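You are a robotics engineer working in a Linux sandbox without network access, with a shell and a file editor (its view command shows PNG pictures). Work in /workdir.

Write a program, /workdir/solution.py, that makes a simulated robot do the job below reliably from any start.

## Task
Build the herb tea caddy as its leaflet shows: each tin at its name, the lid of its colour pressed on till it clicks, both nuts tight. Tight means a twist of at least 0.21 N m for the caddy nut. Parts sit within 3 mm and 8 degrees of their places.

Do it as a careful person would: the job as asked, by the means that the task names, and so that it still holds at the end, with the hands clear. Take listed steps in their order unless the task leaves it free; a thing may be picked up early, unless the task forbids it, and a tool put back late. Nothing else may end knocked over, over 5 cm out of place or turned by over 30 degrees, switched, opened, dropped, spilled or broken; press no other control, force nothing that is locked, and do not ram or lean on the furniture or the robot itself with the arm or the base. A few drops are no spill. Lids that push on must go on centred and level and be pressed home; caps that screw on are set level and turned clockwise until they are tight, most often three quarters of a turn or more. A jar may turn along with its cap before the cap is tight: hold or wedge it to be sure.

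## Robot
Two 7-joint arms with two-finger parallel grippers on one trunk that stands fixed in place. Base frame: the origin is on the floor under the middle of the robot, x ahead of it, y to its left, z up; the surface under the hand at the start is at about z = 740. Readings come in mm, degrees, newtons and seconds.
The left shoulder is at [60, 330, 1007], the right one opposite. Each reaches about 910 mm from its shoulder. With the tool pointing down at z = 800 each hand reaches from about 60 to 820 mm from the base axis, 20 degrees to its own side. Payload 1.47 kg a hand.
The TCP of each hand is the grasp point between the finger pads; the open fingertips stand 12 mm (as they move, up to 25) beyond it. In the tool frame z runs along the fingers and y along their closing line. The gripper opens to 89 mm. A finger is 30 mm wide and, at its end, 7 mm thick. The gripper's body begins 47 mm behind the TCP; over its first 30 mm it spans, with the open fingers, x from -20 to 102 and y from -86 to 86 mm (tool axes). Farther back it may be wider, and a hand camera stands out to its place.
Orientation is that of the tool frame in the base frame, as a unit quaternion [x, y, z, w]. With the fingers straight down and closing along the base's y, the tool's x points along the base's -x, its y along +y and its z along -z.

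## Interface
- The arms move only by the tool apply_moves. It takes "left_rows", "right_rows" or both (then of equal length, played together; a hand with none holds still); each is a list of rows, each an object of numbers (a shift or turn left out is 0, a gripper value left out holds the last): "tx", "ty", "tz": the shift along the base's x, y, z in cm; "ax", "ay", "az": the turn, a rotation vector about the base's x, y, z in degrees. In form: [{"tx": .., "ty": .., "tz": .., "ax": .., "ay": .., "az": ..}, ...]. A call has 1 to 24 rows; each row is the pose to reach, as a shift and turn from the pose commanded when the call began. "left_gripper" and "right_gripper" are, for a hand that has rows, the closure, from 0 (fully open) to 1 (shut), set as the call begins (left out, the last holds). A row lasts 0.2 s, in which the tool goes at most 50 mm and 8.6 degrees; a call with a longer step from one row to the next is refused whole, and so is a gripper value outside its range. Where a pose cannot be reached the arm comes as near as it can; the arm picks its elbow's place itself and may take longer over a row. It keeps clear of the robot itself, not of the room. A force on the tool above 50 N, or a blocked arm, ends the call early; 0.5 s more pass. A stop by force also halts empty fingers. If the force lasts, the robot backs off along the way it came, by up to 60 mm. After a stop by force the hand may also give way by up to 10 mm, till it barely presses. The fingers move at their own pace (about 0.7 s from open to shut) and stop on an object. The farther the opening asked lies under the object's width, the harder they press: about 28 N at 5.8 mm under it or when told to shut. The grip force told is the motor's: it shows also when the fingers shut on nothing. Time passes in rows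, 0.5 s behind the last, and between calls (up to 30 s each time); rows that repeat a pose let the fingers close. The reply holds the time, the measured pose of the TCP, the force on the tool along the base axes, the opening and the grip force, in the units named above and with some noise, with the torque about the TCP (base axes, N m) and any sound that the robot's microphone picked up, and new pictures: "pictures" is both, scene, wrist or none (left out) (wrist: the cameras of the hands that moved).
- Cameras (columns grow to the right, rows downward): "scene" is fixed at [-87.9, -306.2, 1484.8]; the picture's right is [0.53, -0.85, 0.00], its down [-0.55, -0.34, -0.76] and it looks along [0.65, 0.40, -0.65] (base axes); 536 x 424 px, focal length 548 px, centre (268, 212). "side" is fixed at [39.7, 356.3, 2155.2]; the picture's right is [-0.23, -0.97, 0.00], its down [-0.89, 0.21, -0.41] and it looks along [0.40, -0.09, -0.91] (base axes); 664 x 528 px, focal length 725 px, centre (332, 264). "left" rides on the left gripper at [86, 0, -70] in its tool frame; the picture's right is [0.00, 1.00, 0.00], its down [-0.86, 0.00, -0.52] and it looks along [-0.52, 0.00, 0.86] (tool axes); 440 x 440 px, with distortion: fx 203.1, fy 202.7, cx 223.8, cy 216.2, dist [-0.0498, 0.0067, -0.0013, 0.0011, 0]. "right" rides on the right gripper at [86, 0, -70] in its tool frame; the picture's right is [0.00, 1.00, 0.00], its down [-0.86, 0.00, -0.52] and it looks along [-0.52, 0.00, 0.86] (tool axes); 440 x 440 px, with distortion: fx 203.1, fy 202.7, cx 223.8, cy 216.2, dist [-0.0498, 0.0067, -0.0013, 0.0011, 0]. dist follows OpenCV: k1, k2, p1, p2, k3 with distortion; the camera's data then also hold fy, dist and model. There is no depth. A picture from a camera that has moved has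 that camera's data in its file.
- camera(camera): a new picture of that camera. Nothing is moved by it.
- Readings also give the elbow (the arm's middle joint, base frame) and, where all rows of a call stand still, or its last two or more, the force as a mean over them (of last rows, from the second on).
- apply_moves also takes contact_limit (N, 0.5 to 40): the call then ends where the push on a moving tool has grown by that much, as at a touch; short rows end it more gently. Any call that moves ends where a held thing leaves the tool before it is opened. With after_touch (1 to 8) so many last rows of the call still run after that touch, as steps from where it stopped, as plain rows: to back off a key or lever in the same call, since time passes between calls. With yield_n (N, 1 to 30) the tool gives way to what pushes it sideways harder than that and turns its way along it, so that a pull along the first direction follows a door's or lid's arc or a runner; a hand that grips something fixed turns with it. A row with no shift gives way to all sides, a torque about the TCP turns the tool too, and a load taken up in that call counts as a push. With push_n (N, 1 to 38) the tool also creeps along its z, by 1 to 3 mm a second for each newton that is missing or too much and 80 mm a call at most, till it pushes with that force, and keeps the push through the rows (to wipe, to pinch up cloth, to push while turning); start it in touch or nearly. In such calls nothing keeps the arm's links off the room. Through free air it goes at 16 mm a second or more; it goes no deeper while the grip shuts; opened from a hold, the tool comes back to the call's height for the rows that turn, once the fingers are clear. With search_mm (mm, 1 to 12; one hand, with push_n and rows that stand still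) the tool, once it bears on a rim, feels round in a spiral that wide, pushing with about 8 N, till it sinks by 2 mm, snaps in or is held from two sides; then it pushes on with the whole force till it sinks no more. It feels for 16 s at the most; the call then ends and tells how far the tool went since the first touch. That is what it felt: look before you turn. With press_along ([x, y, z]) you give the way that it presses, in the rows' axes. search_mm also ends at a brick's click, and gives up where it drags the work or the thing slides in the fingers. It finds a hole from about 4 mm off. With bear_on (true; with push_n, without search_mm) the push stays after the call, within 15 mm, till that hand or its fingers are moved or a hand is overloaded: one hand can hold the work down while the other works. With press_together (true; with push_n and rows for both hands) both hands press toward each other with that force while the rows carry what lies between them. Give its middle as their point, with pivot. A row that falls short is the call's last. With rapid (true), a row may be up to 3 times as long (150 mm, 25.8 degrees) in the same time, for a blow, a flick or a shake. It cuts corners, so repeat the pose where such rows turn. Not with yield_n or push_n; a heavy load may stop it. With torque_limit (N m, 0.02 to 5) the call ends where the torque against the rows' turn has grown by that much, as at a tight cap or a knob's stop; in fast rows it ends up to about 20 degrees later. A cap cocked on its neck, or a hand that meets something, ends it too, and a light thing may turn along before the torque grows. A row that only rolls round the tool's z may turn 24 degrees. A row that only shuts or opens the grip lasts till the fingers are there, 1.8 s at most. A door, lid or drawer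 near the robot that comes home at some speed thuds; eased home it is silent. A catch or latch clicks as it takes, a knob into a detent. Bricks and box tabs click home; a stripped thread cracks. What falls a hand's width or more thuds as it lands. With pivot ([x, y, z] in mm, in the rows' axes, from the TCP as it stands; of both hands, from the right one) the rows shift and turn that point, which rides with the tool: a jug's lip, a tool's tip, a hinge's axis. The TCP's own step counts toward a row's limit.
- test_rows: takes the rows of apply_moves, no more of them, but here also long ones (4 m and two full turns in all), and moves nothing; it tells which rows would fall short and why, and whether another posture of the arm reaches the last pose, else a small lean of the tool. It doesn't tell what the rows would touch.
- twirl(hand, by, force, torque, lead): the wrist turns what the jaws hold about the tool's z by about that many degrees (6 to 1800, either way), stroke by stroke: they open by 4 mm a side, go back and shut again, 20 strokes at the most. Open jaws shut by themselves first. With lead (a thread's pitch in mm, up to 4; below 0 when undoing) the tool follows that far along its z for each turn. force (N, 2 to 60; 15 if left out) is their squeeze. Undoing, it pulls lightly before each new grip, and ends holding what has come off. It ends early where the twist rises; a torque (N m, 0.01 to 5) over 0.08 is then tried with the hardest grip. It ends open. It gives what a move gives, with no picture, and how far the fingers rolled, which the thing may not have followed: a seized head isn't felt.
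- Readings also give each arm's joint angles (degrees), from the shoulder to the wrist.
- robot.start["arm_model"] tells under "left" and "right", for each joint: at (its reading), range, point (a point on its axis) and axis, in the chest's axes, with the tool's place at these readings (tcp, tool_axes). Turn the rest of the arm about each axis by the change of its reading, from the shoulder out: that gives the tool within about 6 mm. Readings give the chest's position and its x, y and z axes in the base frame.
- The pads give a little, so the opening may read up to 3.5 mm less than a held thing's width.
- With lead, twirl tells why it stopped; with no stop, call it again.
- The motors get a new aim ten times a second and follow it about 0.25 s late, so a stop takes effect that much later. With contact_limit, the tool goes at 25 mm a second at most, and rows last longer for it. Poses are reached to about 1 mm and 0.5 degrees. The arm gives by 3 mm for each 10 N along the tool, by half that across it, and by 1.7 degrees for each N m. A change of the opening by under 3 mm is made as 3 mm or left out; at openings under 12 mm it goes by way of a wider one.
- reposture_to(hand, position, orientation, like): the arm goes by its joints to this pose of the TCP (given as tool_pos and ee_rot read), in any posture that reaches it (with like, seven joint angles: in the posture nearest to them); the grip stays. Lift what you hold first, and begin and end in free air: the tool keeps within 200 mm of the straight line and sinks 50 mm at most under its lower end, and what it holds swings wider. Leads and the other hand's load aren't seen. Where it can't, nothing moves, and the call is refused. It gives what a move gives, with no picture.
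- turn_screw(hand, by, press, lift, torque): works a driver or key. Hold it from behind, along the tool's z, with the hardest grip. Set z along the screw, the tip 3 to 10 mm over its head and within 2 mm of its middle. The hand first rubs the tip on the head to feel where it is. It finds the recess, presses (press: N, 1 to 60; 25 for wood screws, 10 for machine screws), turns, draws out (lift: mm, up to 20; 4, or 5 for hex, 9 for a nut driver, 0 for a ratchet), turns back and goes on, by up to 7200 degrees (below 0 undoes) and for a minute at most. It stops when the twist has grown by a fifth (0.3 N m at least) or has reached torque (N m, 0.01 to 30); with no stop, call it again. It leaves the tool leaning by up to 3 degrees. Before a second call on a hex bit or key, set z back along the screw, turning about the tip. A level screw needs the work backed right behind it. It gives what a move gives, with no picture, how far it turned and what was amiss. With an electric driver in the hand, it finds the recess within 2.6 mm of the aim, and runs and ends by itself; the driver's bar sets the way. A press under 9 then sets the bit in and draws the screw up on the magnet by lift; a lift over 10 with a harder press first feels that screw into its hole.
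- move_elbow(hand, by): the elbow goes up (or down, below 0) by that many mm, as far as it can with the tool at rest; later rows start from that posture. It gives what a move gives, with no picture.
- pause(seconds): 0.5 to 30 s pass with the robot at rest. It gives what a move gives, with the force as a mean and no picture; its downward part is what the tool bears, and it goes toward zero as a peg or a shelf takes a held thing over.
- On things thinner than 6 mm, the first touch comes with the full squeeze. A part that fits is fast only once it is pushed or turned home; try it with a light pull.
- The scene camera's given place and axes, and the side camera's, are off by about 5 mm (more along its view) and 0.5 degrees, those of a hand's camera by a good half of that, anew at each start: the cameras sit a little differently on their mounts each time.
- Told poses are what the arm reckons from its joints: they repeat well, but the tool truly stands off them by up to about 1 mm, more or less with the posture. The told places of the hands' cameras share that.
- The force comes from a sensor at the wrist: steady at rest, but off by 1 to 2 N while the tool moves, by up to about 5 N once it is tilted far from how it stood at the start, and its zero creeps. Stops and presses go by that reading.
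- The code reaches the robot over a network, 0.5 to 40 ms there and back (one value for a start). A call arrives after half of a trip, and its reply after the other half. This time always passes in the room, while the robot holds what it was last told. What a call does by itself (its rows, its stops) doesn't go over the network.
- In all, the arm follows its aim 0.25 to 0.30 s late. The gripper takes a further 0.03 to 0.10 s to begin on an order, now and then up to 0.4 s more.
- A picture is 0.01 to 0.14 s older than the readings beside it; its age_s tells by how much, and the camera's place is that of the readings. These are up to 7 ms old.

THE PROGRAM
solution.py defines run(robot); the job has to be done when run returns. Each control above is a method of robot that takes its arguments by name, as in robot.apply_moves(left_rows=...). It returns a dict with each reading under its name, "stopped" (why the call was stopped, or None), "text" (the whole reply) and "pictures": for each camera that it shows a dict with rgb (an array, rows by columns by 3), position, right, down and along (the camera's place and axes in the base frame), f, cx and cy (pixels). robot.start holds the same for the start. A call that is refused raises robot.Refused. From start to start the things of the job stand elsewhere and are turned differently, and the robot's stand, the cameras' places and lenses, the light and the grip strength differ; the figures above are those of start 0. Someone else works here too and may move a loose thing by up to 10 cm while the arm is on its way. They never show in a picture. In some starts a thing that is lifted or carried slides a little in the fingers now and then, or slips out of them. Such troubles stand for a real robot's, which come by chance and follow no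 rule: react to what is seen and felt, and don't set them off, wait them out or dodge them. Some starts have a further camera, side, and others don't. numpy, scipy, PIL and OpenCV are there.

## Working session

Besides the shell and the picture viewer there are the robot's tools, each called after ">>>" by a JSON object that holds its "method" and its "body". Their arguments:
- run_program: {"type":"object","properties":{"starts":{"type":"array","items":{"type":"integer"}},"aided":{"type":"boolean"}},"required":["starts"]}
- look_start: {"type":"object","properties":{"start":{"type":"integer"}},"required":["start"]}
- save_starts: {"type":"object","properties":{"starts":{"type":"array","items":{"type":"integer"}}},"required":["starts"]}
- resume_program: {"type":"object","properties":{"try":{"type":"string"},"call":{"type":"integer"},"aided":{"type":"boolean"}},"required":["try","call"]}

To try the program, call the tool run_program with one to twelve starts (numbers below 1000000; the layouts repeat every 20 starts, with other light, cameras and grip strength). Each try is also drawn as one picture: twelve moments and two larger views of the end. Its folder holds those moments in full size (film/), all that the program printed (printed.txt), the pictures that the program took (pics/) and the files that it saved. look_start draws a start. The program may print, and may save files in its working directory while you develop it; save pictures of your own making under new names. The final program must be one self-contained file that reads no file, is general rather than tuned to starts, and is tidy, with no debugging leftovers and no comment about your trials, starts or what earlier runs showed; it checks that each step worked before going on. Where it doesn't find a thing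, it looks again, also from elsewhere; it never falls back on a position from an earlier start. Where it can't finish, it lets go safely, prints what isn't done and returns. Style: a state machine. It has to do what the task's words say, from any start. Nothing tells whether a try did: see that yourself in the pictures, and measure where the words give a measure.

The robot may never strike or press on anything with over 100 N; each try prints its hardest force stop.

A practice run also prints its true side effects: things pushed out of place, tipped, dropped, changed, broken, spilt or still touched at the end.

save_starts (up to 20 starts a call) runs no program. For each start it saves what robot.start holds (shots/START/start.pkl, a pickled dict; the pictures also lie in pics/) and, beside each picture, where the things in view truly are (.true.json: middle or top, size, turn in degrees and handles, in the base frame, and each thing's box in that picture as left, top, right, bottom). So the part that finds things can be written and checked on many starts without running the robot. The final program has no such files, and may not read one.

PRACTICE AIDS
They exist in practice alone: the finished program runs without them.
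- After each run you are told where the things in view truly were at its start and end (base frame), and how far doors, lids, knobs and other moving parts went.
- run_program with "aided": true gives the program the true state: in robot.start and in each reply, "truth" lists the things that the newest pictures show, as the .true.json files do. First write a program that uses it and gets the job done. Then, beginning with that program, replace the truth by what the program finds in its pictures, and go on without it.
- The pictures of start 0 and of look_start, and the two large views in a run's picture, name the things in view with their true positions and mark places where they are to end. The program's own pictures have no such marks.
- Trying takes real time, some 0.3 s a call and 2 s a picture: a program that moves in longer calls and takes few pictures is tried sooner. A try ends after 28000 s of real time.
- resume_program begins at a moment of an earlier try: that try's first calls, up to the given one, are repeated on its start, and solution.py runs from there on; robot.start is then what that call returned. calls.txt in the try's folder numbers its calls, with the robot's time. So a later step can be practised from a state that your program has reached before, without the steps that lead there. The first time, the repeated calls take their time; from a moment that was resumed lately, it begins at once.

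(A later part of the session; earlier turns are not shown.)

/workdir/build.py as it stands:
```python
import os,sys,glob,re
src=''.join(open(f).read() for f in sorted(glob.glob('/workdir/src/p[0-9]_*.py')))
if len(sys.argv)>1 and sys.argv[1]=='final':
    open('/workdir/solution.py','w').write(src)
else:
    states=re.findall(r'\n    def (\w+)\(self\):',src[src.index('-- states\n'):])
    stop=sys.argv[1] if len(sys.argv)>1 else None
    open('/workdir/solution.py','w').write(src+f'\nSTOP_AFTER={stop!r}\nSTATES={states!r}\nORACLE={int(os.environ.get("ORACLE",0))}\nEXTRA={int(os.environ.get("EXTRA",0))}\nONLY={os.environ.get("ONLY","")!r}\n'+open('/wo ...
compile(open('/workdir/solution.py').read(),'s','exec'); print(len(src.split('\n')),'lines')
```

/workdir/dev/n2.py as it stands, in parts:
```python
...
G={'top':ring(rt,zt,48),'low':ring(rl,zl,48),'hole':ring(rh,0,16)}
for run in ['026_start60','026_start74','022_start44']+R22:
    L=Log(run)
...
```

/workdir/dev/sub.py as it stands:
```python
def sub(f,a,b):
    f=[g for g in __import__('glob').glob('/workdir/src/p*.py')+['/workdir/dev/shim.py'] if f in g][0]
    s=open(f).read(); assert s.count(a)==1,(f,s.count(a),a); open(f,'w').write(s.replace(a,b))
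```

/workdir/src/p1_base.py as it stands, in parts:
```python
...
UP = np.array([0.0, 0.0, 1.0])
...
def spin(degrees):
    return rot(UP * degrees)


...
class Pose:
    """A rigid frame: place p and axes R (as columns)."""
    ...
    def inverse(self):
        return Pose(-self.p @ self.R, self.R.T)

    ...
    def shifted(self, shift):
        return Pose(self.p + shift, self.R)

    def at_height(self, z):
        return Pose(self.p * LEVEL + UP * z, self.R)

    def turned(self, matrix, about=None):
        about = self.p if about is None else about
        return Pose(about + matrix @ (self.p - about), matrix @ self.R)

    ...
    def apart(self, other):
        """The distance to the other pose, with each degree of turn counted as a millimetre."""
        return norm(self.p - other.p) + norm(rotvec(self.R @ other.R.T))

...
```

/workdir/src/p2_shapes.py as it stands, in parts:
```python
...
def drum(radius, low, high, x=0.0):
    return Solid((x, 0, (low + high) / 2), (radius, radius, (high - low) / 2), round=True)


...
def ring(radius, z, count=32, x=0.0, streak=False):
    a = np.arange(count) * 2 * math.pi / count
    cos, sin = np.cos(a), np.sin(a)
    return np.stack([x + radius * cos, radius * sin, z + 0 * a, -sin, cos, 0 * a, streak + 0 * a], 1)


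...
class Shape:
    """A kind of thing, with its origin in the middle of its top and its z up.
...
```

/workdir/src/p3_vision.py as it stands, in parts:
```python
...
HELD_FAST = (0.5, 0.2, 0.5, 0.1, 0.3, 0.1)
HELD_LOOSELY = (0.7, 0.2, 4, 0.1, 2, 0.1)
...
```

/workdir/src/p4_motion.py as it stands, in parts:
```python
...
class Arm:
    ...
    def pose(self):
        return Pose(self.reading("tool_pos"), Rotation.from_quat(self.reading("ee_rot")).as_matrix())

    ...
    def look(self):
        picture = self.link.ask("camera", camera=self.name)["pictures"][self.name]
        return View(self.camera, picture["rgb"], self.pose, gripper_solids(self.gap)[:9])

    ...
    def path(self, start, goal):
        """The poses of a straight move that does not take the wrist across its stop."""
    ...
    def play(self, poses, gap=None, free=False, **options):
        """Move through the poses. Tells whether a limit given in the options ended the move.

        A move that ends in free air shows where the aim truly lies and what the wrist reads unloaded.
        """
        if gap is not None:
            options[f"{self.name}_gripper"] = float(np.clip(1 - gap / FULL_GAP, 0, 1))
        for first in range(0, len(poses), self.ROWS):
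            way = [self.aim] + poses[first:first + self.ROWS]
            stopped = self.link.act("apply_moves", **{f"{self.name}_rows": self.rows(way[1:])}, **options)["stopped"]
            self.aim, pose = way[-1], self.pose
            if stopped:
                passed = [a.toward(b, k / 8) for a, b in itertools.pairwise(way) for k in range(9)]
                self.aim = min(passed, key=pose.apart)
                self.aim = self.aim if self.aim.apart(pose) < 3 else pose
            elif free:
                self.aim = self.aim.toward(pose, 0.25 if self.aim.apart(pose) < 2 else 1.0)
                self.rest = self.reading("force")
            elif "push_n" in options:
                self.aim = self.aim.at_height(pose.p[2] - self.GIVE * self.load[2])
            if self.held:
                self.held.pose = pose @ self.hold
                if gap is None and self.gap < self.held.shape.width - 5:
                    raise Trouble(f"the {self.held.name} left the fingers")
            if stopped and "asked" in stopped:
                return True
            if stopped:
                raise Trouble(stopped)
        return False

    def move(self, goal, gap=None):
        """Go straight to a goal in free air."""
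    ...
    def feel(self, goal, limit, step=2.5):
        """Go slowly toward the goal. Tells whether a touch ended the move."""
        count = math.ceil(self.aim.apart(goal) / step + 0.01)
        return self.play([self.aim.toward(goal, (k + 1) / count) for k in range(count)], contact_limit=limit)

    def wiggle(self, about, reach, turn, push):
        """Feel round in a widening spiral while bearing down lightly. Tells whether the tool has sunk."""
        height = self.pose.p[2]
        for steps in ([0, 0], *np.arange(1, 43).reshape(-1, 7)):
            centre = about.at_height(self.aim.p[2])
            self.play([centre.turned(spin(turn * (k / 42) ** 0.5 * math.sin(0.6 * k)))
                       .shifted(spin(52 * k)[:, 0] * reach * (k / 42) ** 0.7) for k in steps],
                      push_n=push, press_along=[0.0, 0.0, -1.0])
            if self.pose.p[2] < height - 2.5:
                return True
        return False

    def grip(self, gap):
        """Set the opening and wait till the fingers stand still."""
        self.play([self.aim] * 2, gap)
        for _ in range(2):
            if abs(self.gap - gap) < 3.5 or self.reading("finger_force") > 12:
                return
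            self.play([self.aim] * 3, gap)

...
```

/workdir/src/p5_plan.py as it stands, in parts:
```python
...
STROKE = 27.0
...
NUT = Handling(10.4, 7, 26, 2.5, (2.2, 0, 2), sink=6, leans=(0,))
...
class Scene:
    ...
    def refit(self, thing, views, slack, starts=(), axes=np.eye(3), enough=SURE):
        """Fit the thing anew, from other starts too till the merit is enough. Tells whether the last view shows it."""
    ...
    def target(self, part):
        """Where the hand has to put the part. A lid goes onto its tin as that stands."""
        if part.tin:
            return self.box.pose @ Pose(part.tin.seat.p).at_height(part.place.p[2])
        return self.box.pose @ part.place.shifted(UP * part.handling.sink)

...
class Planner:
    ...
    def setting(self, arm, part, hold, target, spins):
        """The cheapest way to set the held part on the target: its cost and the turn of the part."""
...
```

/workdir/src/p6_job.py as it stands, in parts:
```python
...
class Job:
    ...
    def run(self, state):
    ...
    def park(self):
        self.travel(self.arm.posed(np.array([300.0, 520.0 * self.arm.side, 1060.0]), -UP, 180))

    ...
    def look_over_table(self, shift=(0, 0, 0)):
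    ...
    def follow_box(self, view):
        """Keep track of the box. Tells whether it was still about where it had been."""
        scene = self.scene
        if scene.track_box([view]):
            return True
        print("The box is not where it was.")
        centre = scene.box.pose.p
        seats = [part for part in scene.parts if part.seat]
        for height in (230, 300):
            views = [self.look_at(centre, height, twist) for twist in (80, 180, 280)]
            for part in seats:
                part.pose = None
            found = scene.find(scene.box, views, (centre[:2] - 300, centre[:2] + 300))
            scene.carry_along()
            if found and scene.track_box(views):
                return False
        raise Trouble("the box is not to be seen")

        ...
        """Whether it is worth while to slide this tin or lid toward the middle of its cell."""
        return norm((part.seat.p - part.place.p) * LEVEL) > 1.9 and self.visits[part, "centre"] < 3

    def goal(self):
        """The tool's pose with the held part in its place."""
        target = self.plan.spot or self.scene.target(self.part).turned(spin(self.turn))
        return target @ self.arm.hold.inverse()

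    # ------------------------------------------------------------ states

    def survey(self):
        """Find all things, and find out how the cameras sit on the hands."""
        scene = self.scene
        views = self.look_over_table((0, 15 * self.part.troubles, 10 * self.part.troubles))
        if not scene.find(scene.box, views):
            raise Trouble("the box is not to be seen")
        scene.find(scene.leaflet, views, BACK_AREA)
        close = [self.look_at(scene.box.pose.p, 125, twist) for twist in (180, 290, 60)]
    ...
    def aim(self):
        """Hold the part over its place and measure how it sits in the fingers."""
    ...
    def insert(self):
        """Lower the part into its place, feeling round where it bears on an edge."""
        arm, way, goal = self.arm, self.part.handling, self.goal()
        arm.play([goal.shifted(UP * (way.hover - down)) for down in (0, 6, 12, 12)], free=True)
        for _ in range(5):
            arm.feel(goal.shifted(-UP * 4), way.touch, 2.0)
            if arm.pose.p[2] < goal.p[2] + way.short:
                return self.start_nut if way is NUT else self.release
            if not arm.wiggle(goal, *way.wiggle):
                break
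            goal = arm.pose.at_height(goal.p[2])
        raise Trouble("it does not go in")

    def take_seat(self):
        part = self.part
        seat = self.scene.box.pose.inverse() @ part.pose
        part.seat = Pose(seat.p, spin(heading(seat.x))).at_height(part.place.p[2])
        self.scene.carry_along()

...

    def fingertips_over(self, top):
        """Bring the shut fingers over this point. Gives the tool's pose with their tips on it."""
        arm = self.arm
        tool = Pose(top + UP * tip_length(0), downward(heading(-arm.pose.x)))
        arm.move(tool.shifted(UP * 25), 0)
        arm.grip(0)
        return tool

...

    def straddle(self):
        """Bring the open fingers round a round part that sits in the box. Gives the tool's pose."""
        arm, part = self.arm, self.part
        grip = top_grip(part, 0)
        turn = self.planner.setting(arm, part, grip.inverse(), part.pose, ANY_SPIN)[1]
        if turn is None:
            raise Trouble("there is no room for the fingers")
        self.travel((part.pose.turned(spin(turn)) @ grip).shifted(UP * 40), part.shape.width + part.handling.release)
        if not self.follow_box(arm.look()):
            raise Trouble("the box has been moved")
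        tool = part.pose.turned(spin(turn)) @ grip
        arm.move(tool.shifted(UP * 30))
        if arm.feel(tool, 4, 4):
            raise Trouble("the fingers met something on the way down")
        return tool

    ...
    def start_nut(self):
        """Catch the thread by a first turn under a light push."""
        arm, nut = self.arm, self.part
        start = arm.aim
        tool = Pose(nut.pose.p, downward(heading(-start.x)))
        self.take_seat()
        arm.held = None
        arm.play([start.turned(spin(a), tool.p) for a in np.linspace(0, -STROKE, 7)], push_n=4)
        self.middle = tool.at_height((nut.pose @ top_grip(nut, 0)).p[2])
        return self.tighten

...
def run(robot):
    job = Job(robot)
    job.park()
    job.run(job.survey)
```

View /tmp/a.png

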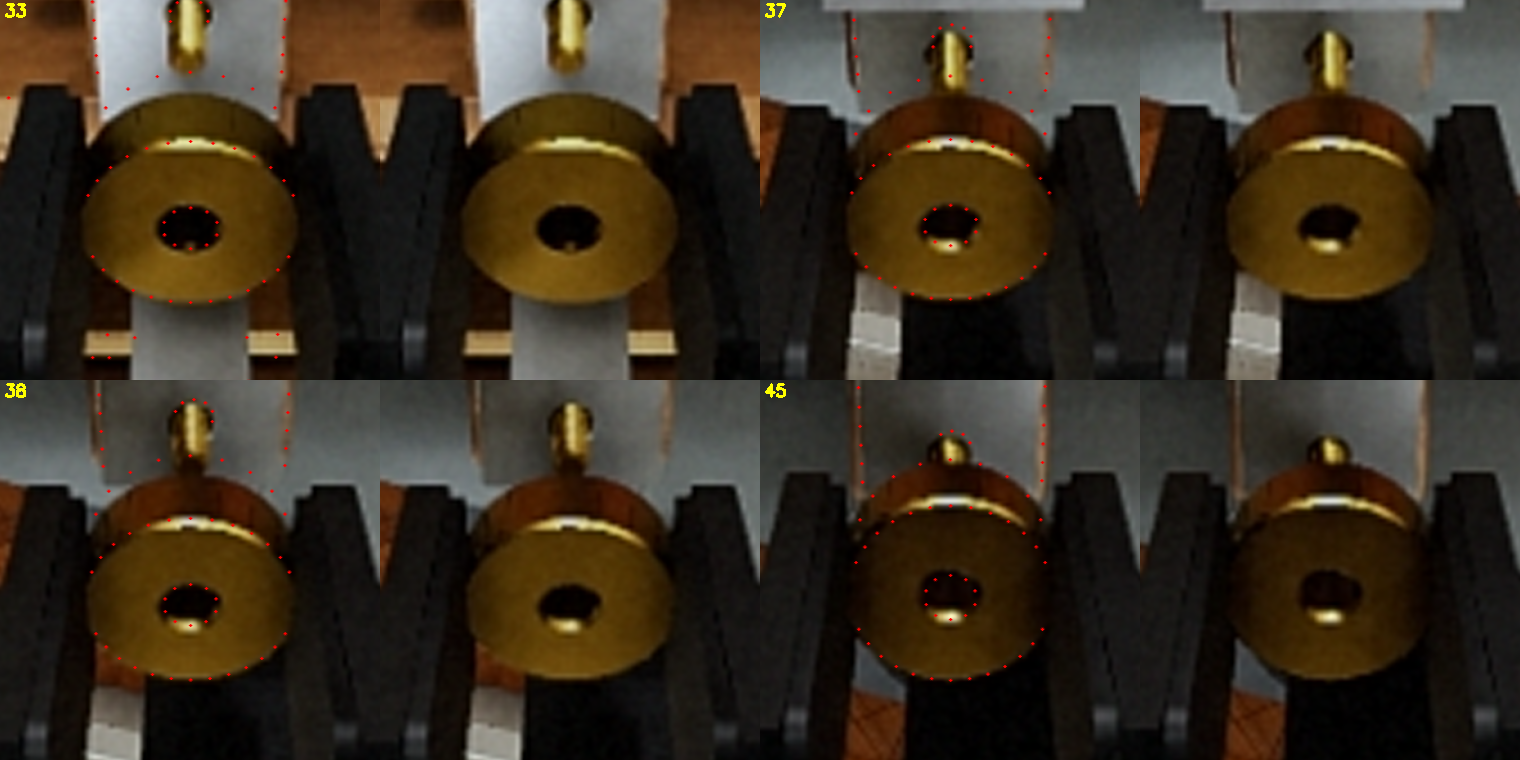

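```bash
cd /workdir && export OMP_NUM_THREADS=1 OPENBLAS_NUM_THREADS=1; sed -i "s/,'022_start44'//" dev/n2.py; python dev/n2.py '14,0,14,-8.3,3.4'
```

```text
60 fir pick [443.31 524.06 762.7 ]  | top -0.25 -0.04  0.48 | low  0.03 | hole -0.34  0.28 -0.04
60 sec pick [454.39 452.15 762.81]  | top -0.53 -0.47  0.86 | low -0.19 | hole -0.59  0.39  0.94
74 fir pick [461.22 515.6  762.49]  | top -0.12 -0.20  0.74 | low -0.18 | hole -0.91 -0.15 -0.39
42 fir pick [482.4  433.17 763.14]  | top -0.85 -0.37  1.71 | low -0.28 | hole -1.46 -0.24  0.35
45 fir pick [483.15 469.92 762.46]  | top -0.32 -0.36  0.93 | low  0.10 | hole -0.85  0.25 -0.25
45 sec pick [431.51 510.26 762.67]  | top -0.19 -0.60  0.58 | low  0.29 | hole -0.51  0.46 -0.40
49 fir pick [530.14 311.26 763.06]  | top -0.02 -0.26  0.86 | low  0.27 | hole -0.67  0.32 -0.44
49 sec pick [486.1  429.34 762.95]  | top -0.22 -0.41  1.13 | low  0.03 | hole -0.95  0.00 -0.14
53 fir pick [514.79 421.69 763.03]  | top -0.28 -0.39  0.64 | low  0.14 | hole -0.54  0.02  0.11
53 sec pick [506.32 470.51 763.03]  | top -0.69 -0.58  0.99 | low -0.11 | hole -0.75  0.25  0.43
54 fir pick [461.93 516.11 763.05]  | top -0.29 -0.36  1.09 | low  0.01 | hole -0.97  0.23 -0.16
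54 sec pick [446.77 413.01 762.87]  | top -0.36 -0.48  1.29 | low -0.11 | hole -1.28  0.04  0.03
57 fir loca [435.   483.52 762.37]  | top -1.00 -0.22  1.25 | low -1.07 | hole -1.01  0.12  1.32
57 sec loca [466.02 415.8  761.95]  | top -1.31 -0.32  1.66 | low -1.35 | hole -1.47 -0.03  1.51
```

```bash
cd /workdir && cat > /tmp/e.py <<'EOF'
import sys; sys.path.insert(0,'/workdir/dev')
from sub import sub
sub('p2','''    body = drum(13.8, -14, 0)
    marks = [ring(13.4, -0.3), ring(13.8, -14, 20), ring(3.4, 0, 10)]
    return Shape([body], marks,''','''    body = drum(13.8, -8.9, 0)
    marks = [ring(13.9, 0, 40), ring(13.8, -8.9), ring(3.3, 0, 12)]
    return Shape([body, drum(8, -14, -8.9)], marks,''')
sub('p3','''HELD_LOOSELY = (0.7, 0.2, 4, 0.1, 2, 0.1)''','''HELD_LOOSELY = (0.7, 0.2, 4, 0.1, 2, 0.1)
HELD_LEVEL = (0.05, 0.05, 4, 0.05, 0.05, 0.05)''')
sub('p5','''    short: float = 2.8 ''','''    held: tuple = HELD_FAST         # how far its pose in the fingers may be off
    short: float = 2.8 ''')
sub('p5','(4.0, 0, 2), short','(4.0, 0, 2), HELD_LOOSELY, short')
sub('p5','(2.5, 0, 1.5), spins','(2.5, 0, 1.5), HELD_LOOSELY, spins')
sub('p5','(2.2, 0, 2), sink','(2.2, 0, 2), HELD_LEVEL, sink')
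sub('p6','HELD_LOOSELY if slid else HELD_FAST','part.handling.held')
EOF
python /tmp/e.py; export OMP_NUM_THREADS=1 OPENBLAS_NUM_THREADS=1
cat > dev/x4.py <<'EOF'
def exp(job):
    arm, part, scene = job.arm, job.part, job.scene
    arm.hold = Pose((0.9, 0, 14.0), np.diag([-1., 1, -1])); part.pose = arm.pose @ arm.hold
    def hover():
        job.turn = job.planner.setting(arm, part, arm.hold, scene.target(part), part.handling.spins)[1]
        arm.move(job.goal().shifted(UP * 26))
        view = arm.look(); scene.refit(part, [view], HELD_LEVEL, (), view.tool.R); arm.hold = view.tool.inverse() @ part.pose
        job.follow_box(view); print('hold', arm.hold.p)
        return job.goal()
    def tell(tag, goal): print('TRY %s at %s F%s %s' % (tag, np.round((arm.pose.p - goal.p) @ goal.R * [1, 1, -1], 1).tolist(), arm.load @ goal.R, [l for l in job.link.reply['text'].split('\n') if not l.startswith(('clock', 'left', 'right', 'chest'))]))
    for how, x, y in [('peck',0,0),('peck',1,0),('peck',-1,0),('peck',2,0),('peck',-2,0),('peck',0,1),('peck',0,-1),('peck',0,2),('peck',0,-2),('follow',2,0),('follow',-2,0),('follow',0,2),('search',2,0),('search',-2,0),('search',0,-2)]:
        if how != 'peck' or (x, y) == (0, 0): goal = hover()
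        tool = goal @ Pose((x, y, 0))
        arm.play([tool.shifted(UP * z) for z in (16, 14, 14)], free=True)
        arm.feel(tool.shifted(UP * 2), 2.5, 1.5); tell('%s %d %d touch' % (how, x, y), goal)
        if how == 'follow':
            for _ in range(5):
                if arm.pose.p[2] < goal.p[2] + 3: break
                arm.play([Pose(arm.pose.p, tool.R).at_height(arm.aim.p[2])] * 2, push_n=6, press_along=[0., 0, -1]); tell('  follow', goal)
        if how == 'search':
            arm.play([arm.aim] * 2, push_n=8, search_mm=3); tell('  search', goal)
        arm.feel(arm.aim.shifted(UP * 8), 8); tell('  up', goal) if job.link.reply['stopped'] else 0
        arm.play([arm.aim.at_height(goal.p[2] + 18)] * 2, free=True)
EOF
python dev/res.py 026_start74 121 dev/x4.py; grep -n "^12[0-3]" runs/026_start74/calls.txt | cut -c1-150
```

```text
1824 lines
120:120 244.5 s apply_moves
121:121 245.4 s apply_moves
122:122 245.4 s camera
123:123 246.9 s apply_moves
```

>>> {"method": "resume_program", "body": {"try": "026_start74", "call": 121, "aided": true}}

```text
start 74: the program ran to its end; ended at 331 s after 70 calls; force stops 0; side effects: caddy nut0 is still touched; picture: runs/027_start74/film.png
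truly, at the start (base frame, mm): herb caddy box middle [518.0, 206.0, 774.0], turned 93.0 degrees; long divider middle [540.0, 510.0, 767.0], turned -90.0 degrees; cross divider middle [620.0, 582.0, 767.0], turned -90.0 degrees; cross divider middle [620.0, 438.0, 767.0], turned -90.0 degrees; chamomile tin middle [861.0, -132.0, 770.0], turned 57.0 degrees; mint tin middle [780.0, -124.0, 770.0], turned -164.0 degrees; horchata tin middle [705.0, -18.0, 779.0], turned -90.0 degrees; aniseed tin middle [636.0, -275.0, 763.0], turned -180.0 degrees; guayusa tin middle [623.0, -100.0, 779.0], turned -90.0 degrees; verbena tin middle [623.0, -18.0, 779.0], turned -90.0 degrees; caddy handle middle [705.0, 510.0, 790.0], turned -90.0 degrees; yellow tin lid middle [491.0, -250.0, 752.0], turned -6.0 degrees; green tin lid middle [465.0, -100.0, 756.0], turned -90.0 degrees; pink tin lid middle [462.0, 3.0, 756.0], turned 176.0 degrees; blue tin lid middle [588.0, -170.0, 756.0], turned 175.0 degrees; purple tin lid middle [543.0, -100.0, 756.0], turned -90.0 degrees
truly, at the end (base frame, mm): herb caddy box middle [517.0, 206.0, 774.0], turned 93.0 degrees; long divider middle [518.0, 206.0, 770.0], turned 93.0 degrees; cross divider middle [520.0, 176.0, 770.0], turned -177.0 degrees; cross divider middle [516.0, 236.0, 770.0], turned -177.0 degrees; chamomile tin middle [861.0, -132.0, 770.0], turned 57.0 degrees; mint tin middle [780.0, -124.0, 770.0], turned -164.0 degrees; horchata tin middle [705.0, -18.0, 779.0], turned -90.0 degrees; aniseed tin middle [636.0, -275.0, 763.0], turned -180.0 degrees; guayusa tin middle [623.0, -100.0, 779.0], turned -90.0 degrees; verbena tin middle [623.0, -18.0, 779.0], turned -90.0 degrees; caddy handle middle [518.0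, 206.0, 831.0], turned 93.0 degrees; yellow tin lid middle [491.0, -250.0, 752.0], turned -6.0 degrees; green tin lid middle [465.0, -100.0, 756.0], turned -90.0 degrees; pink tin lid middle [462.0, 3.0, 756.0], turned 176.0 degrees; blue tin lid middle [588.0, -170.0, 756.0], turned 175.0 degrees; purple tin lid middle [543.0, -100.0, 756.0], turned -90.0 degrees
                                                                                                                                                                                                                                                                                                                                                                                                                                                                                                                                                                                                                                                                                                                                                                                                                                                                                                                                                                                                                                                                                                                                                                                                                                                                                                                                                                                                                                                                                                                                                                                                                                                                                                                                                                                                                                                                                                                                                                                                                             
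rss 103 MB
SUMMARY calls 70 pics 7 clock 332 cpu 1 searches 0; skipped None; miss None; not done ['first nut', 'second nut']; troubles ['exp(job)\n    ~~~^^^^^\n  File "solution.py", line 2012, in exp\n    arm.play([arm.aim] * 2, push_n=8, search_mm=3); tell(\'  search\', goal)\n    ~~~~~~~~^^^^^^^^^^^^^^^^^^^^^^^^^^^^^^^^^^^^^^\n  File "solution.py", line 913, in play\n    raise Trouble(stopped)\n<run_path>.Trouble: stopped in row 2 (left hand): it sank and bears again, or is held from two sides; the commanded pose is now the measured one\n']
```

```bash
cd /workdir; grep -h "^TRY\|^hold\|Error\|true box" runs/027*/printed.txt | sed "s/stopped in row.*as was asked.*/T/" | cut -c1-250
```

```text
        true box d[-1.  -0.3  0.5] yaw0.3
hold [ 0.9 -0.  13.5]
TRY peck 0 0 touch at [-0.0, -0.3, 4.8] F[ 0.1 -0.4  0.2] ["T
TRY peck 1 0 touch at [1.0, -0.1, 6.0] F[-0.7 -0.4 -0.3] ["T
TRY peck -1 0 touch at [-0.8, -0.3, 1.9] F[-0.1 -0.  -0.1] []
TRY peck 2 0 touch at [1.6, -0.1, 6.6] F[ 0.1 -0.3 -0.5] ["T
TRY peck -2 0 touch at [-1.5, -0.0, 4.9] F[ 0.9 -0.9  0.7] ["T
TRY peck 0 1 touch at [-0.2, 0.2, 5.1] F[-0.5 -0.6 -0.7] ["T
TRY peck 0 -1 touch at [-0.2, -1.5, 5.3] F[-0.3 -0.2  0. ] ["T
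TRY peck 0 2 touch at [-0.0, 0.9, 5.8] F[-0.9 -1.3 -1.1] ["T
TRY peck 0 -2 touch at [0.0, -2.0, 6.2] F[ 0.1  0.5 -0.6] ["T
        true box d[-0.8 -0.2  0.5] yaw0.3
hold [ 0.9 -0.  13.4]
TRY follow 2 0 touch at [1.7, -0.0, 6.5] F[ 0.3 -0.4 -0.6] ["T
TRY   follow at [1.7, -0.4, 6.5] F[-0.2  2.9 -8.3] []
TRY   follow at [1.7, -0.5, 6.5] F[-0.1  2.5 -6.9] []
TRY   follow at [1.7, -0.5, 6.5] F[-0.3  2.6 -6.8] []
TRY   follow at [1.7, -0.5, 6.5] F[-0.1  1.7 -4.7] []
TRY   follow at [0.4, -0.5, 5.3] F[-1.3  1.9 -5.5] []
        true box d[-0.6 -0.2  0.5] yaw0.3
hold [ 0.9 -0.  13.4]
TRY follow -2 0 touch at [-1.3, -0.4, 5.2] F[ 0.5 -0.2 -0.8] ["T
TRY   follow at [-1.1, -0.8, 1.9] F[ 0.8  0.4 -0.4] []
        true box d[-0.8 -0.   0.5] yaw0.2
hold [ 0.9 -0.  13.6]
TRY follow 0 2 touch at [-0.3, 0.9, 5.6] F[-0.2 -1.  -0.8] ["T
TRY   follow at [-0.5, 0.5, 2.2] F[-0.5 -2.  -0.3] []
        true box d[-0.4  0.2  0.5] yaw0.2
hold [ 0.9 -0.  13.6]
TRY search 2 0 touch at [1.1, -0.2, 6.0] F[-0.5 -0.1 -0.4] ["T
```

```bash
cd /workdir && grep -h -B3 "search_mm" runs/027*/printed.txt | cut -c1-450 | head; tail -3 runs/027*/calls.txt
cat > /tmp/e.py <<'EOF'
import sys; sys.path.insert(0,'/workdir/dev')
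from sub import sub
sub('p4','''            if stopped and "asked" in stopped:''','''            if stopped and ("asked" in stopped or "search_mm" in options):''')
EOF
python /tmp/e.py
sed -i "s/for how, x, y in .*/for how, x, y in [('search',2,0),('search',-3,0),('search',-1,2.5),('search',-1,-3),('search',1.5,2),('search',-3,-2)]:/" dev/x4.py; sed -i "s/print('TRY %s at/print('TRY', job.link.reply['clock'], '%s at/" dev/x4.py; python dev/res.py 026_start74 121 dev/x4.py
```

```text
      #68 l n3  -> [510.7 327.0 844.4|-86.8/0.3] F[-0.1, 0.4, -0.3] T0.00 g27.9/28 
      #69 l n9 {'contact_limit': 2.5} -> [510.9 328.1 836.2|-86.8/0.2] F[0.0, 0.9, 0.1] T0.01 g27.9/28 stopped in row 8 (left hand): TOUCH
TRY search 2 0 touch at [1.1, -0.2, 6.0] F[-0.5 -0.1 -0.4] ["stopped in row 8 (left hand): the force on the tool changed by as much as was asked; the commanded pose now lies on the row's line, as far along as the tool got"]
      #70 l n2 {'push_n': 8, 'search_mm': 3} -> [509.8 329.3 829.5|-86.7/0.0] F[0.6, 1.2, 0.3] T0.01 g27.9/28 the left tool went since the first touch: [-1.4, 1.1, -6.5]|stopped in row 2 (left hand): it sank and bears again, or is held from two sides; the commanded pose is now the measured one
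--
    exp(job)
    ~~~^^^^^
  File "solution.py", line 2012, in exp
    arm.play([arm.aim] * 2, push_n=8, search_mm=3); tell('  search', goal)
--
189 326.6 s apply_moves
190 328.8 s apply_moves
191 331.5 s apply_moves
1824 lines
```

>>> {"method": "resume_program", "body": {"try": "026_start74", "call": 121, "aided": true}}

```text
start 74: the program ran to its end; ended at 315 s after 46 calls; force stops 0; side effects: caddy nut0 is still touched; picture: runs/028_start74/film.png
truly, at the start (base frame, mm): herb caddy box middle [518.0, 206.0, 774.0], turned 93.0 degrees; long divider middle [540.0, 510.0, 767.0], turned -90.0 degrees; cross divider middle [620.0, 582.0, 767.0], turned -90.0 degrees; cross divider middle [620.0, 438.0, 767.0], turned -90.0 degrees; chamomile tin middle [861.0, -132.0, 770.0], turned 57.0 degrees; mint tin middle [780.0, -124.0, 770.0], turned -164.0 degrees; horchata tin middle [705.0, -18.0, 779.0], turned -90.0 degrees; aniseed tin middle [636.0, -275.0, 763.0], turned -180.0 degrees; guayusa tin middle [623.0, -100.0, 779.0], turned -90.0 degrees; verbena tin middle [623.0, -18.0, 779.0], turned -90.0 degrees; caddy handle middle [705.0, 510.0, 790.0], turned -90.0 degrees; yellow tin lid middle [491.0, -250.0, 752.0], turned -6.0 degrees; green tin lid middle [465.0, -100.0, 756.0], turned -90.0 degrees; pink tin lid middle [462.0, 3.0, 756.0], turned 176.0 degrees; blue tin lid middle [588.0, -170.0, 756.0], turned 175.0 degrees; purple tin lid middle [543.0, -100.0, 756.0], turned -90.0 degrees
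truly, at the end (base frame, mm): herb caddy box middle [513.0, 217.0, 781.0], turned 96.0 degrees; long divider middle [513.0, 217.0, 777.0], turned 96.0 degrees; cross divider middle [517.0, 187.0, 775.0], turned -174.0 degrees; cross divider middle [510.0, 247.0, 779.0], turned -174.0 degrees; chamomile tin middle [861.0, -132.0, 770.0], turned 57.0 degrees; mint tin middle [780.0, -124.0, 770.0], turned -164.0 degrees; horchata tin middle [705.0, -18.0, 779.0], turned -90.0 degrees; aniseed tin middle [636.0, -275.0, 763.0], turned -180.0 degrees; guayusa tin middle [623.0, -100.0, 779.0], turned -90.0 degrees; verbena tin middle [623.0, -18.0, 779.0], turned -90.0 degrees; caddy handle middle [514.0, 212.0, 837.0], turned 96.0 degrees; yellow tin lid middle [491.0, -250.0, 752.0], turned -6.0 degrees; green tin lid middle [465.0, -100.0, 756.0], turned -90.0 degrees; pink tin lid middle [462.0, 3.0, 756.0], turned 176.0 degrees; blue tin lid middle [588.0, -170.0, 756.0], turned 175.0 degrees; purple tin lid middle [543.0, -100.0, 756.0], turned -90.0 degrees
                                                                                                                                                                                                                                                                                                                                                                                                                                                                                                                                                                                                                                                                                                                                                                                                                                                                                                                                                                                                                                                                                                                                                                                                                                                                                                                                                                     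                                                                                                                                                                                                                                                                                                                                                                                                                                                                                                                                                                                                                                                                                                                                                                                                                                                                                                                                                                                                                                                                                  
rss 104 MB
SUMMARY calls 46 pics 8 clock 315 cpu 1 searches 0; skipped None; miss None; not done ['first nut', 'second nut']; troubles None
```

```bash
cd /workdir; grep -h "^TRY\|^hold\|Error\|refit box" runs/028*/printed.txt | sed "s/stopped in row.*as was asked.*/T/; s/the commanded pose is now the measured one//" | cut -c1-330
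```

```text
    refit box v3(1) ok e0.93 c0.82 d[-0.1  0.   0. ] r[0. 0. 0.] -> [517.0 205.8 789.5|93.3/0.0]
hold [ 0.9 -0.  13.5]
TRY 249.9 search 2 0 touch at [2.5, -0.7, 6.7] F[ 0.1 -0.2 -0.5] ["T
TRY 254.5   search at [-1.0, 0.9, -0.7] F[ 0.2 -0.6 -0.7] ['the left tool went since the first touch: [-2.3, 3.4, -7.2]', 'stopped in row 2 (left hand): it sank and bears again, or is held from two sides; ']
    refit box v4(1) ok e0.93 c0.82 d[-0.8  0.6  0. ] r[0.  0.  0.6] -> [516.2 206.4 789.5|93.8/0.0]
hold [ 0.9 -0.  13.5]
TRY 261.1 search -3 0 touch at [-2.9, -0.5, 6.6] F[-0.2 -0.  -0.5] ["T
TRY 264.0   search at [-1.5, 0.1, -0.5] F[ 0.3  0.4 -0.7] ['the left tool went since the first touch: [-1.0, -1.6, -7.1]', 'stopped in row 2 (left hand): it sank and bears again, or is held from two sides; ']
    refit box v5(1) ok e0.95 c0.82 d[-0.2  0.3 -0. ] r[-0.   0.   0.3] -> [516.0 206.8 789.5|94.2/0.0]
hold [ 0.9 -0.  13.6]
TRY 270.7 search -1 2 touch at [-0.7, 1.4, 5.2] F[-0.1 -0.3 -1.4] ["T
TRY 279.0   search at [-2.5, 5.9, -1.4] F[ 0.1 -0.7 -0.9] ['the left tool went since the first touch: [-3.8, 1.0, -0.6]', 'stopped in row 2 (left hand): it sank and bears again, or is held from two sides; ']
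TRY 280.6   up at [-2.3, 6.8, 0.1] F[0.6 0.3 5.5] ["T
    refit box v6(1) ok e0.94 c0.80 d[-0.9  8.8  0. ] r[0.  0.  0.3] -> [515.1 215.5 789.5|94.5/0.0]
hold [ 0.9 -0.  14.2]
TRY 288.0 search -1 -3 touch at [-1.9, -3.5, 5.8] F[ 0.1  0.3 -0.7] ["T
TRY 292.5   search at [-0.7, 1.4, -1.6] F[ 0.6 -0.2 -1. ] ['the left tool went since the first touch: [-4.7, -1.2, -7.4]', 'stopped in row 2 (left hand): it sank and bears again, or is held from two sides; ']
    refit box v7(1) ok e0.94 c0.81 d[-1.1  0.3  0. ] r[0.  0.  0.6] -> [514.0 215.8 789.5|95.1/0.0]
hold [ 0.9 -0.  13.2]
TRY 299.1 search 1 2 touch at [1.1, 1.6, 6.1] F[-0.1 -0.3 -0.6] ["T
TRY 301.4   search at [-0.2, 0.6, -0.8] F[ 0.1 -0.5 -1. ] ['the left tool went since the first touch: [0.3, 1.3, -7.0]', 'stopped in row 2 (left hand): it sank and bears again, or is held from two sides; ']
    refit box v8(1) ok e0.89 c0.82 d[-0.7 -0.1  0. ] r[0.  0.  0.5] -> [513.3 215.7 789.5|95.5/0.0]
hold [ 0.9 -0.  12.7]
TRY 307.9 search -3 -2 touch at [-2.9, -2.3, 6.7] F[ 0.  -0.2 -1.1] ["T
TRY 312.4   search at [-0.7, 1.1, -0.4] F[ 0.2 -0.6 -0.8] ['the left tool went since the first touch: [-3.6, -2.4, -7.1]', 'stopped in row 2 (left hand): it sank and bears again, or is held from two sides; ']
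```

```bash
cd /workdir && cat > /tmp/e.py <<'EOF'
import sys; sys.path.insert(0,'/workdir/dev')
from sub import sub
s=open('/workdir/src/p4_motion.py').read()
a,b=s.index('    def wiggle('),s.index('    def grip(')
s=s[:a]+'''    def bear_down(self, poses, push, **options):
        """Go through the poses at whatever height keeps up the push."""
        self.play([pose.at_height(self.aim.p[2]) for pose in poses], push_n=push, press_along=[0, 0, -1], **options)

'''+s[b:]
open('/workdir/src/p4_motion.py','w').write(s)
sub('p4','''                self.aim = min(passed, key=pose.apart)
                self.aim = self.aim if self.aim.apart(pose) < 3 else pose
''','''                self.aim = pose if "the measured one" in stopped else min(passed, key=pose.apart)
''')
sub('p5','(2.2, 0, 2), HELD_LEVEL, sink','(3.0, 0, 6), HELD_LEVEL, short=3.5, sink')
sub('p6','''            if not arm.wiggle(goal, *way.wiggle):''','''            if not self.feel_round(goal):''')
sub('p6','''        arm.play([start.turned(spin(a), tool.p) for a in np.linspace(0, -STROKE, 7)], push_n=4)''','''        arm.bear_down([start.turned(spin(a), tool.p) for a in np.linspace(0, -STROKE, 7)], 4)''')
s=open('/workdir/src/p6_job.py').read()
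def cut(name):
    global s
    a=s.index('    def %s('%name); b=s.index('    def ',a+10); t=s[a:b]; s=s[:a]+s[b:]; return t
helpers=''.join(cut(n) for n in ('sight','let_go','take_seat','fingertips_over','straddle'))
helpers+='''    def feel_round(self, goal):
        """Bear down on the edge that has caught the part, and go round in a spiral. Tells whether it sank."""
        arm, (reach, turn, push) = self.arm, self.part.handling.wiggle
        sunk = arm.pose.p[2] - 2.5
        arm.bear_down([goal] * 2, push)
        if self.part.handling is NUT:
            if arm.pose.p[2] > sunk:
                arm.bear_down([arm.aim] * 2, 8, search_mm=reach)
            return arm.pose.p[2] < sunk
        for steps in np.arange(1, 43).reshape(-1, 7):
            if arm.pose.p[2] > sunk:
                arm.bear_down([goal.turned(spin(turn * (k / 42) ** 0.5 * math.sin(0.6 * k)))
                               .shifted(spin(52 * k)[:, 0] * reach * (k / 42) ** 0.7) for k in steps], push)
        return arm.pose.p[2] < sunk

'''
m='    # ------------------------------------------------------------ states\n'
s=s.replace(m,helpers+m)
s=s.replace('''    job.park()
    job.run(job.survey)''','''    job.run(job.survey)''')
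s=s.replace('''        scene = self.scene
        views = self.look_over_table((0, 15''','''        scene = self.scene
        views = self.look_over_table((0, 15''')
open('/workdir/src/p6_job.py','w').write(s)
EOF
python /tmp/e.py; python build.py; grep -n "def use" -A5 src/p6_job.py
```

```text
1829 lines
64:    def use(self, arm):
65-        if arm is not self.arm:
66-            self.park()
67-            self.arm = arm
68-
69-    def look_at(self, point, height, twist):
```

>>> {"method": "run_program", "body": {"starts": [60,74,62,69], "aided": true}}

```text
start 60: the program ran to its end; ended at 129 s after 60 calls; force stops 0; side effects: none; picture: runs/029_start60/film.png
truly, at the start (base frame, mm): herb caddy box middle [554.0, 237.0, 774.0], turned 18.0 degrees; long divider middle [547.0, 523.0, 767.0], turned -89.0 degrees; cross divider middle [626.0, 596.0, 767.0], turned -89.0 degrees; cross divider middle [628.0, 452.0, 767.0], turned -89.0 degrees; chamomile tin middle [705.0, -182.0, 779.0], turned -90.0 degrees; mint tin middle [769.0, -91.0, 774.0], turned 3.0 degrees; horchata tin middle [695.0, -31.0, 779.0], turned 87.0 degrees; aniseed tin middle [620.0, -254.0, 770.0], turned -97.0 degrees; guayusa tin middle [623.0, -100.0, 779.0], turned -90.0 degrees; verbena tin middle [608.0, 13.0, 779.0], turned 14.0 degrees; caddy handle middle [751.0, 571.0, 786.0], turned -114.0 degrees; yellow tin lid middle [471.0, -243.0, 753.0], turned -107.0 degrees; green tin lid middle [465.0, -100.0, 756.0], turned -90.0 degrees; pink tin lid middle [465.0, -18.0, 756.0], turned -90.0 degrees; blue tin lid middle [543.0, -182.0, 756.0], turned -90.0 degrees; purple tin lid middle [543.0, -100.0, 756.0], turned -90.0 degrees
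truly, at the end (base frame, mm): herb caddy box middle [554.0, 237.0, 774.0], turned 18.0 degrees; long divider middle [525.0, 522.0, 761.0], turned -88.0 degrees; cross divider middle [626.0, 596.0, 767.0], turned -89.0 degrees; cross divider middle [628.0, 452.0, 767.0], turned -89.0 degrees; chamomile tin middle [705.0, -182.0, 779.0], turned -90.0 degrees; mint tin middle [769.0, -91.0, 774.0], turned 3.0 degrees; horchata tin middle [695.0, -31.0, 779.0], turned 87.0 degrees; aniseed tin middle [620.0, -254.0, 770.0], turned -97.0 degrees; guayusa tin middle [623.0, -100.0, 779.0], turned -90.0 degrees; verbena tin middle [608.0, 13.0, 779.0], turned 14.0 degrees; caddy handle middle [751.0, 571.0, 786.0], turned -114.0 degrees; yellow tin lid middle [471.0, -243.0, 753.0], turned -107.0 degrees; green tin lid middle [465.0, -100.0, 756.0], turned -90.0 degrees; pink tin lid middle [465.0, -18.0, 756.0], turned -90.0 degrees; blue tin lid middle [543.0, -182.0, 756.0], turned -90.0 degrees; purple tin lid middle [543.0, -100.0, 756.0], turned -90.0 degrees
                                                                                                                                                                                                                                                                                                                                                                                                                                                                                                                                                                                                                                                                                                                                                                                                                                                                                                                                                                                                                                                                                                                                                                                                                                                                                                                                                                       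                                                                                                                                                                                                                                                                                                                                                                                                                                               
rss 370 MB
SUMMARY calls 60 pics 19 clock 129 cpu 79 searches 1; skipped None; miss None; not done ['long divider', 'first cross divider', 'second cross divider']; troubles ['long divider/aim: the long divider left the fingers', 'long divider/locate: there is no way to take the long divider', 'long divider/locate: there is no way to take the long divider', 'long divider/locate: there is no way to take the long divider', 'long divider/locate: there is no way to take the long divider', 'long divider/locate: there is no way to take the long divider', 'long divider/locate: there is no way to take the long divider', 'long divider/locate: there is no way to take the long divider', 'long divider/locate: there is no way to take the long divider']

start 74: the program ran to its end; ended at 1410 s after 775 calls; force stops 0; side effects: none; picture: runs/029_start74/film.png
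truly, at the start (base frame, mm): herb caddy box middle [518.0, 206.0, 774.0], turned 93.0 degrees; long divider middle [540.0, 510.0, 767.0], turned -90.0 degrees; cross divider middle [620.0, 582.0, 767.0], turned -90.0 degrees; cross divider middle [620.0, 438.0, 767.0], turned -90.0 degrees; chamomile tin middle [861.0, -132.0, 770.0], turned 57.0 degrees; mint tin middle [780.0, -124.0, 770.0], turned -164.0 degrees; horchata tin middle [705.0, -18.0, 779.0], turned -90.0 degrees; aniseed tin middle [636.0, -275.0, 763.0], turned -180.0 degrees; guayusa tin middle [623.0, -100.0, 779.0], turned -90.0 degrees; verbena tin middle [623.0, -18.0, 779.0], turned -90.0 degrees; caddy handle middle [705.0, 510.0, 790.0], turned -90.0 degrees; yellow tin lid middle [491.0, -250.0, 752.0], turned -6.0 degrees; green tin lid middle [465.0, -100.0, 756.0], turned -90.0 degrees; pink tin lid middle [462.0, 3.0, 756.0], turned 176.0 degrees; blue tin lid middle [588.0, -170.0, 756.0], turned 175.0 degrees; purple tin lid middle [543.0, -100.0, 756.0], turned -90.0 degrees
truly, at the end (base frame, mm): herb caddy box middle [515.0, 204.0, 774.0], turned 94.0 degrees; long divider middle [516.0, 205.0, 770.0], turned 94.0 degrees; cross divider middle [514.0, 235.0, 770.0], turned -176.0 degrees; cross divider middle [518.0, 175.0, 770.0], turned -176.0 degrees; chamomile tin middle [490.0, 144.0, 782.0], turned 39.0 degrees; mint tin middle [487.0, 202.0, 782.0], turned 129.0 degrees; horchata tin middle [482.0, 262.0, 782.0], turned -102.0 degrees; aniseed tin middle [550.0, 146.0, 782.0], turned 23.0 degrees; guayusa tin middle [546.0, 206.0, 782.0], turned -104.0 degrees; verbena tin middle [542.0, 267.0, 782.0], turned -57.0 degrees; caddy handle middle [516.0, 204.0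, 831.0], turned 94.0 degrees; yellow tin lid middle [490.0, 144.0, 811.0], turned -48.0 degrees; green tin lid middle [487.0, 202.0, 811.0], turned 79.0 degrees; pink tin lid middle [482.0, 262.0, 811.0], turned -151.0 degrees; blue tin lid middle [550.0, 146.0, 811.0], turned -109.0 degrees; purple tin lid middle [546.0, 206.0, 811.0], turned 5.0 degrees
                                                                                                                                                                                                                                                                                                                                                                                                                                                                                                                                                                                                                                                                                                                                                                                                                                                                                                                                                                                                                                                                                                                                                                                                                                                                                                                                                                                                                                                                                                                                                                                                                                                                                                                                                                                                                                                                                                                                                                                                                                                                                                                         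                                                                                                                                                   
rss 397 MB
SUMMARY calls 775 pics 144 clock 1410 cpu 125 searches 3; skipped None; miss None; not done []; troubles ['long divider/pick: the long divider left the fingers', 'yellow tin/pick: apply_moves was refused: row 1 steps farther than a row can; nothing m', 'blue lid/aim: the blue lid left the fingers']

start 62: the program ran to its end; ended at 1187 s after 653 calls; force stops 0; side effects: none; picture: runs/029_start62/film.png
truly, at the start (base frame, mm): herb caddy box middle [630.0, 116.0, 774.0], turned 15.0 degrees; long divider middle [590.0, 410.0, 767.0], turned -90.0 degrees; cross divider middle [670.0, 482.0, 767.0], turned -90.0 degrees; cross divider middle [670.0, 338.0, 767.0], turned -90.0 degrees; chamomile tin middle [779.0, -295.0, 779.0], turned 134.0 degrees; mint tin middle [816.0, -189.0, 774.0], turned -44.0 degrees; horchata tin middle [755.0, -118.0, 779.0], turned -90.0 degrees; aniseed tin middle [693.0, -305.0, 779.0], turned 36.0 degrees; guayusa tin middle [682.0, -225.0, 779.0], turned -144.0 degrees; verbena tin middle [673.0, -118.0, 779.0], turned -90.0 degrees; caddy handle middle [789.0, 494.0, 781.0], turned -48.0 degrees; yellow tin lid middle [468.0, -331.0, 752.0], turned 1.0 degrees; green tin lid middle [515.0, -200.0, 756.0], turned -90.0 degrees; pink tin lid middle [515.0, -118.0, 756.0], turned -90.0 degrees; blue tin lid middle [582.0, -336.0, 754.0], turned 85.0 degrees; purple tin lid middle [593.0, -200.0, 756.0], turned -90.0 degrees
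truly, at the end (base frame, mm): herb caddy box middle [624.0, 115.0, 774.0], turned 22.0 degrees; long divider middle [625.0, 116.0, 770.0], turned -158.0 degrees; cross divider middle [653.0, 126.0, 770.0], turned 112.0 degrees; cross divider middle [597.0, 104.0, 770.0], turned 112.0 degrees; chamomile tin middle [560.0, 121.0, 782.0], turned -146.0 degrees; mint tin middle [613.0, 145.0, 782.0], turned 47.0 degrees; horchata tin middle [672.0, 164.0, 782.0], turned -12.0 degrees; aniseed tin middle [579.0, 65.0, 782.0], turned -2.0 degrees; guayusa tin middle [639.0, 89.0, 782.0], turned 162.0 degrees; verbena tin middle [692.0, 108.0, 782.0], turned -113.0 degrees; caddy handle middle [789.0, 494.0, 781.0], turned -48.0 degrees; yellow tin lid middle [560.0, 121.0, 811.0], turned 81.0 degrees; green tin lid middle [613.0, 145.0, 811.0], turned -127.0 degrees; pink tin lid middle [672.0, 164.0, 811.0], turned -50.0 degrees; blue tin lid middle [582.0, -336.0, 754.0], turned 85.0 degrees; purple tin lid middle [521.0, -135.0, 756.0], turned -26.0 degrees
                                                                                                                                                                                                                                                                                                                                                                                                                                                                                                                                                                                                                                                                                                                                                                                                                                                                                                                                                                                                                                                                                                                                                                                                                                                                                                                                                                           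                                                                                                                                                                                                                                                                                                                                                                                                                                                                                                     
rss 398 MB
SUMMARY calls 653 pics 148 clock 1187 cpu 130 searches 2; skipped None; miss None; not done ['purple lid', 'blue lid', 'handle']; troubles ['pink tin/insert: it does not go in', 'green tin/pick: apply_moves was refused: row 1 steps farther than a row can; nothing m', 'purple tin/pick: the purple tin left the fingers', 'purple lid/insert: it does not go in', 'purple lid/insert: it does not go in', 'purple lid/insert: it does not go in', 'purple lid/insert: it does not go in', 'purple lid/insert: it does not go in', 'purple lid/insert: it does not go in', 'purple lid/insert: it does not go in', 'purple lid/insert: it does not go in', 'purple lid/insert: it does not go in']

start 69: the program ran to its end; ended at 1400 s after 770 calls; force stops 0; side effects: none; picture: runs/029_start69/film.png
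truly, at the start (base frame, mm): herb caddy box middle [624.0, 82.0, 774.0], turned -23.0 degrees; long divider middle [590.0, 410.0, 767.0], turned -90.0 degrees; cross divider middle [670.0, 482.0, 767.0], turned -90.0 degrees; cross divider middle [670.0, 338.0, 767.0], turned -90.0 degrees; chamomile tin middle [758.0, -288.0, 779.0], turned -88.0 degrees; mint tin middle [785.0, -213.0, 779.0], turned -2.0 degrees; horchata tin middle [752.0, -124.0, 779.0], turned -88.0 degrees; aniseed tin middle [676.0, -291.0, 779.0], turned -88.0 degrees; guayusa tin middle [673.0, -209.0, 779.0], turned -88.0 degrees; verbena tin middle [669.0, -100.0, 779.0], turned -116.0 degrees; caddy handle middle [768.0, 356.0, 786.0], turned -97.0 degrees; yellow tin lid middle [542.0, -277.0, 756.0], turned 3.0 degrees; green tin lid middle [515.0, -215.0, 756.0], turned -88.0 degrees; pink tin lid middle [512.0, -133.0, 756.0], turned -88.0 degrees; blue tin lid middle [645.0, -394.0, 747.0], turned -70.0 degrees; purple tin lid middle [593.0, -212.0, 756.0], turned -88.0 degrees
truly, at the end (base frame, mm): herb caddy box middle [586.0, 98.0, 774.0], turned -23.0 degrees; long divider middle [586.0, 98.0, 770.0], turned 157.0 degrees; cross divider middle [613.0, 86.0, 770.0], turned -113.0 degrees; cross divider middle [558.0, 110.0, 770.0], turned 67.0 degrees; chamomile tin middle [542.0, 150.0, 782.0], turned -52.0 degrees; mint tin middle [598.0, 125.0, 782.0], turned 21.0 degrees; horchata tin middle [653.0, 103.0, 782.0], turned -66.0 degrees; aniseed tin middle [520.0, 93.0, 782.0], turned -97.0 degrees; guayusa tin middle [574.0, 70.0, 782.0], turned -6.0 degrees; verbena tin middle [630.0, 46.0, 782.0], turned -49.0 degrees; caddy handle middle [585.0, 98.0, 831.0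], turned 157.0 degrees; yellow tin lid middle [542.0, 150.0, 811.0], turned -19.0 degrees; green tin lid middle [598.0, 125.0, 811.0], turned -20.0 degrees; pink tin lid middle [653.0, 103.0, 811.0], turned -95.0 degrees; blue tin lid middle [520.0, 93.0, 811.0], turned 27.0 degrees; purple tin lid middle [574.0, 70.0, 811.0], turned -20.0 degrees
                                                                                                                                                                                                                                                                                                                                                                                                                                                                                                                                                                                                                                                                                                                                                                                                                                                                                                                                                                                                                                                                                                                                                                                                                                                                                                                                                                                                                                                                                                                                                                                                                                                                                                                                                                                                                                                                                                                                                                                                                                                                                                                                 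                                                                                                                                                                                                                                                                                                                                         
rss 392 MB
SUMMARY calls 770 pics 138 clock 1400 cpu 117 searches 0; skipped None; miss None; not done []; troubles None
```

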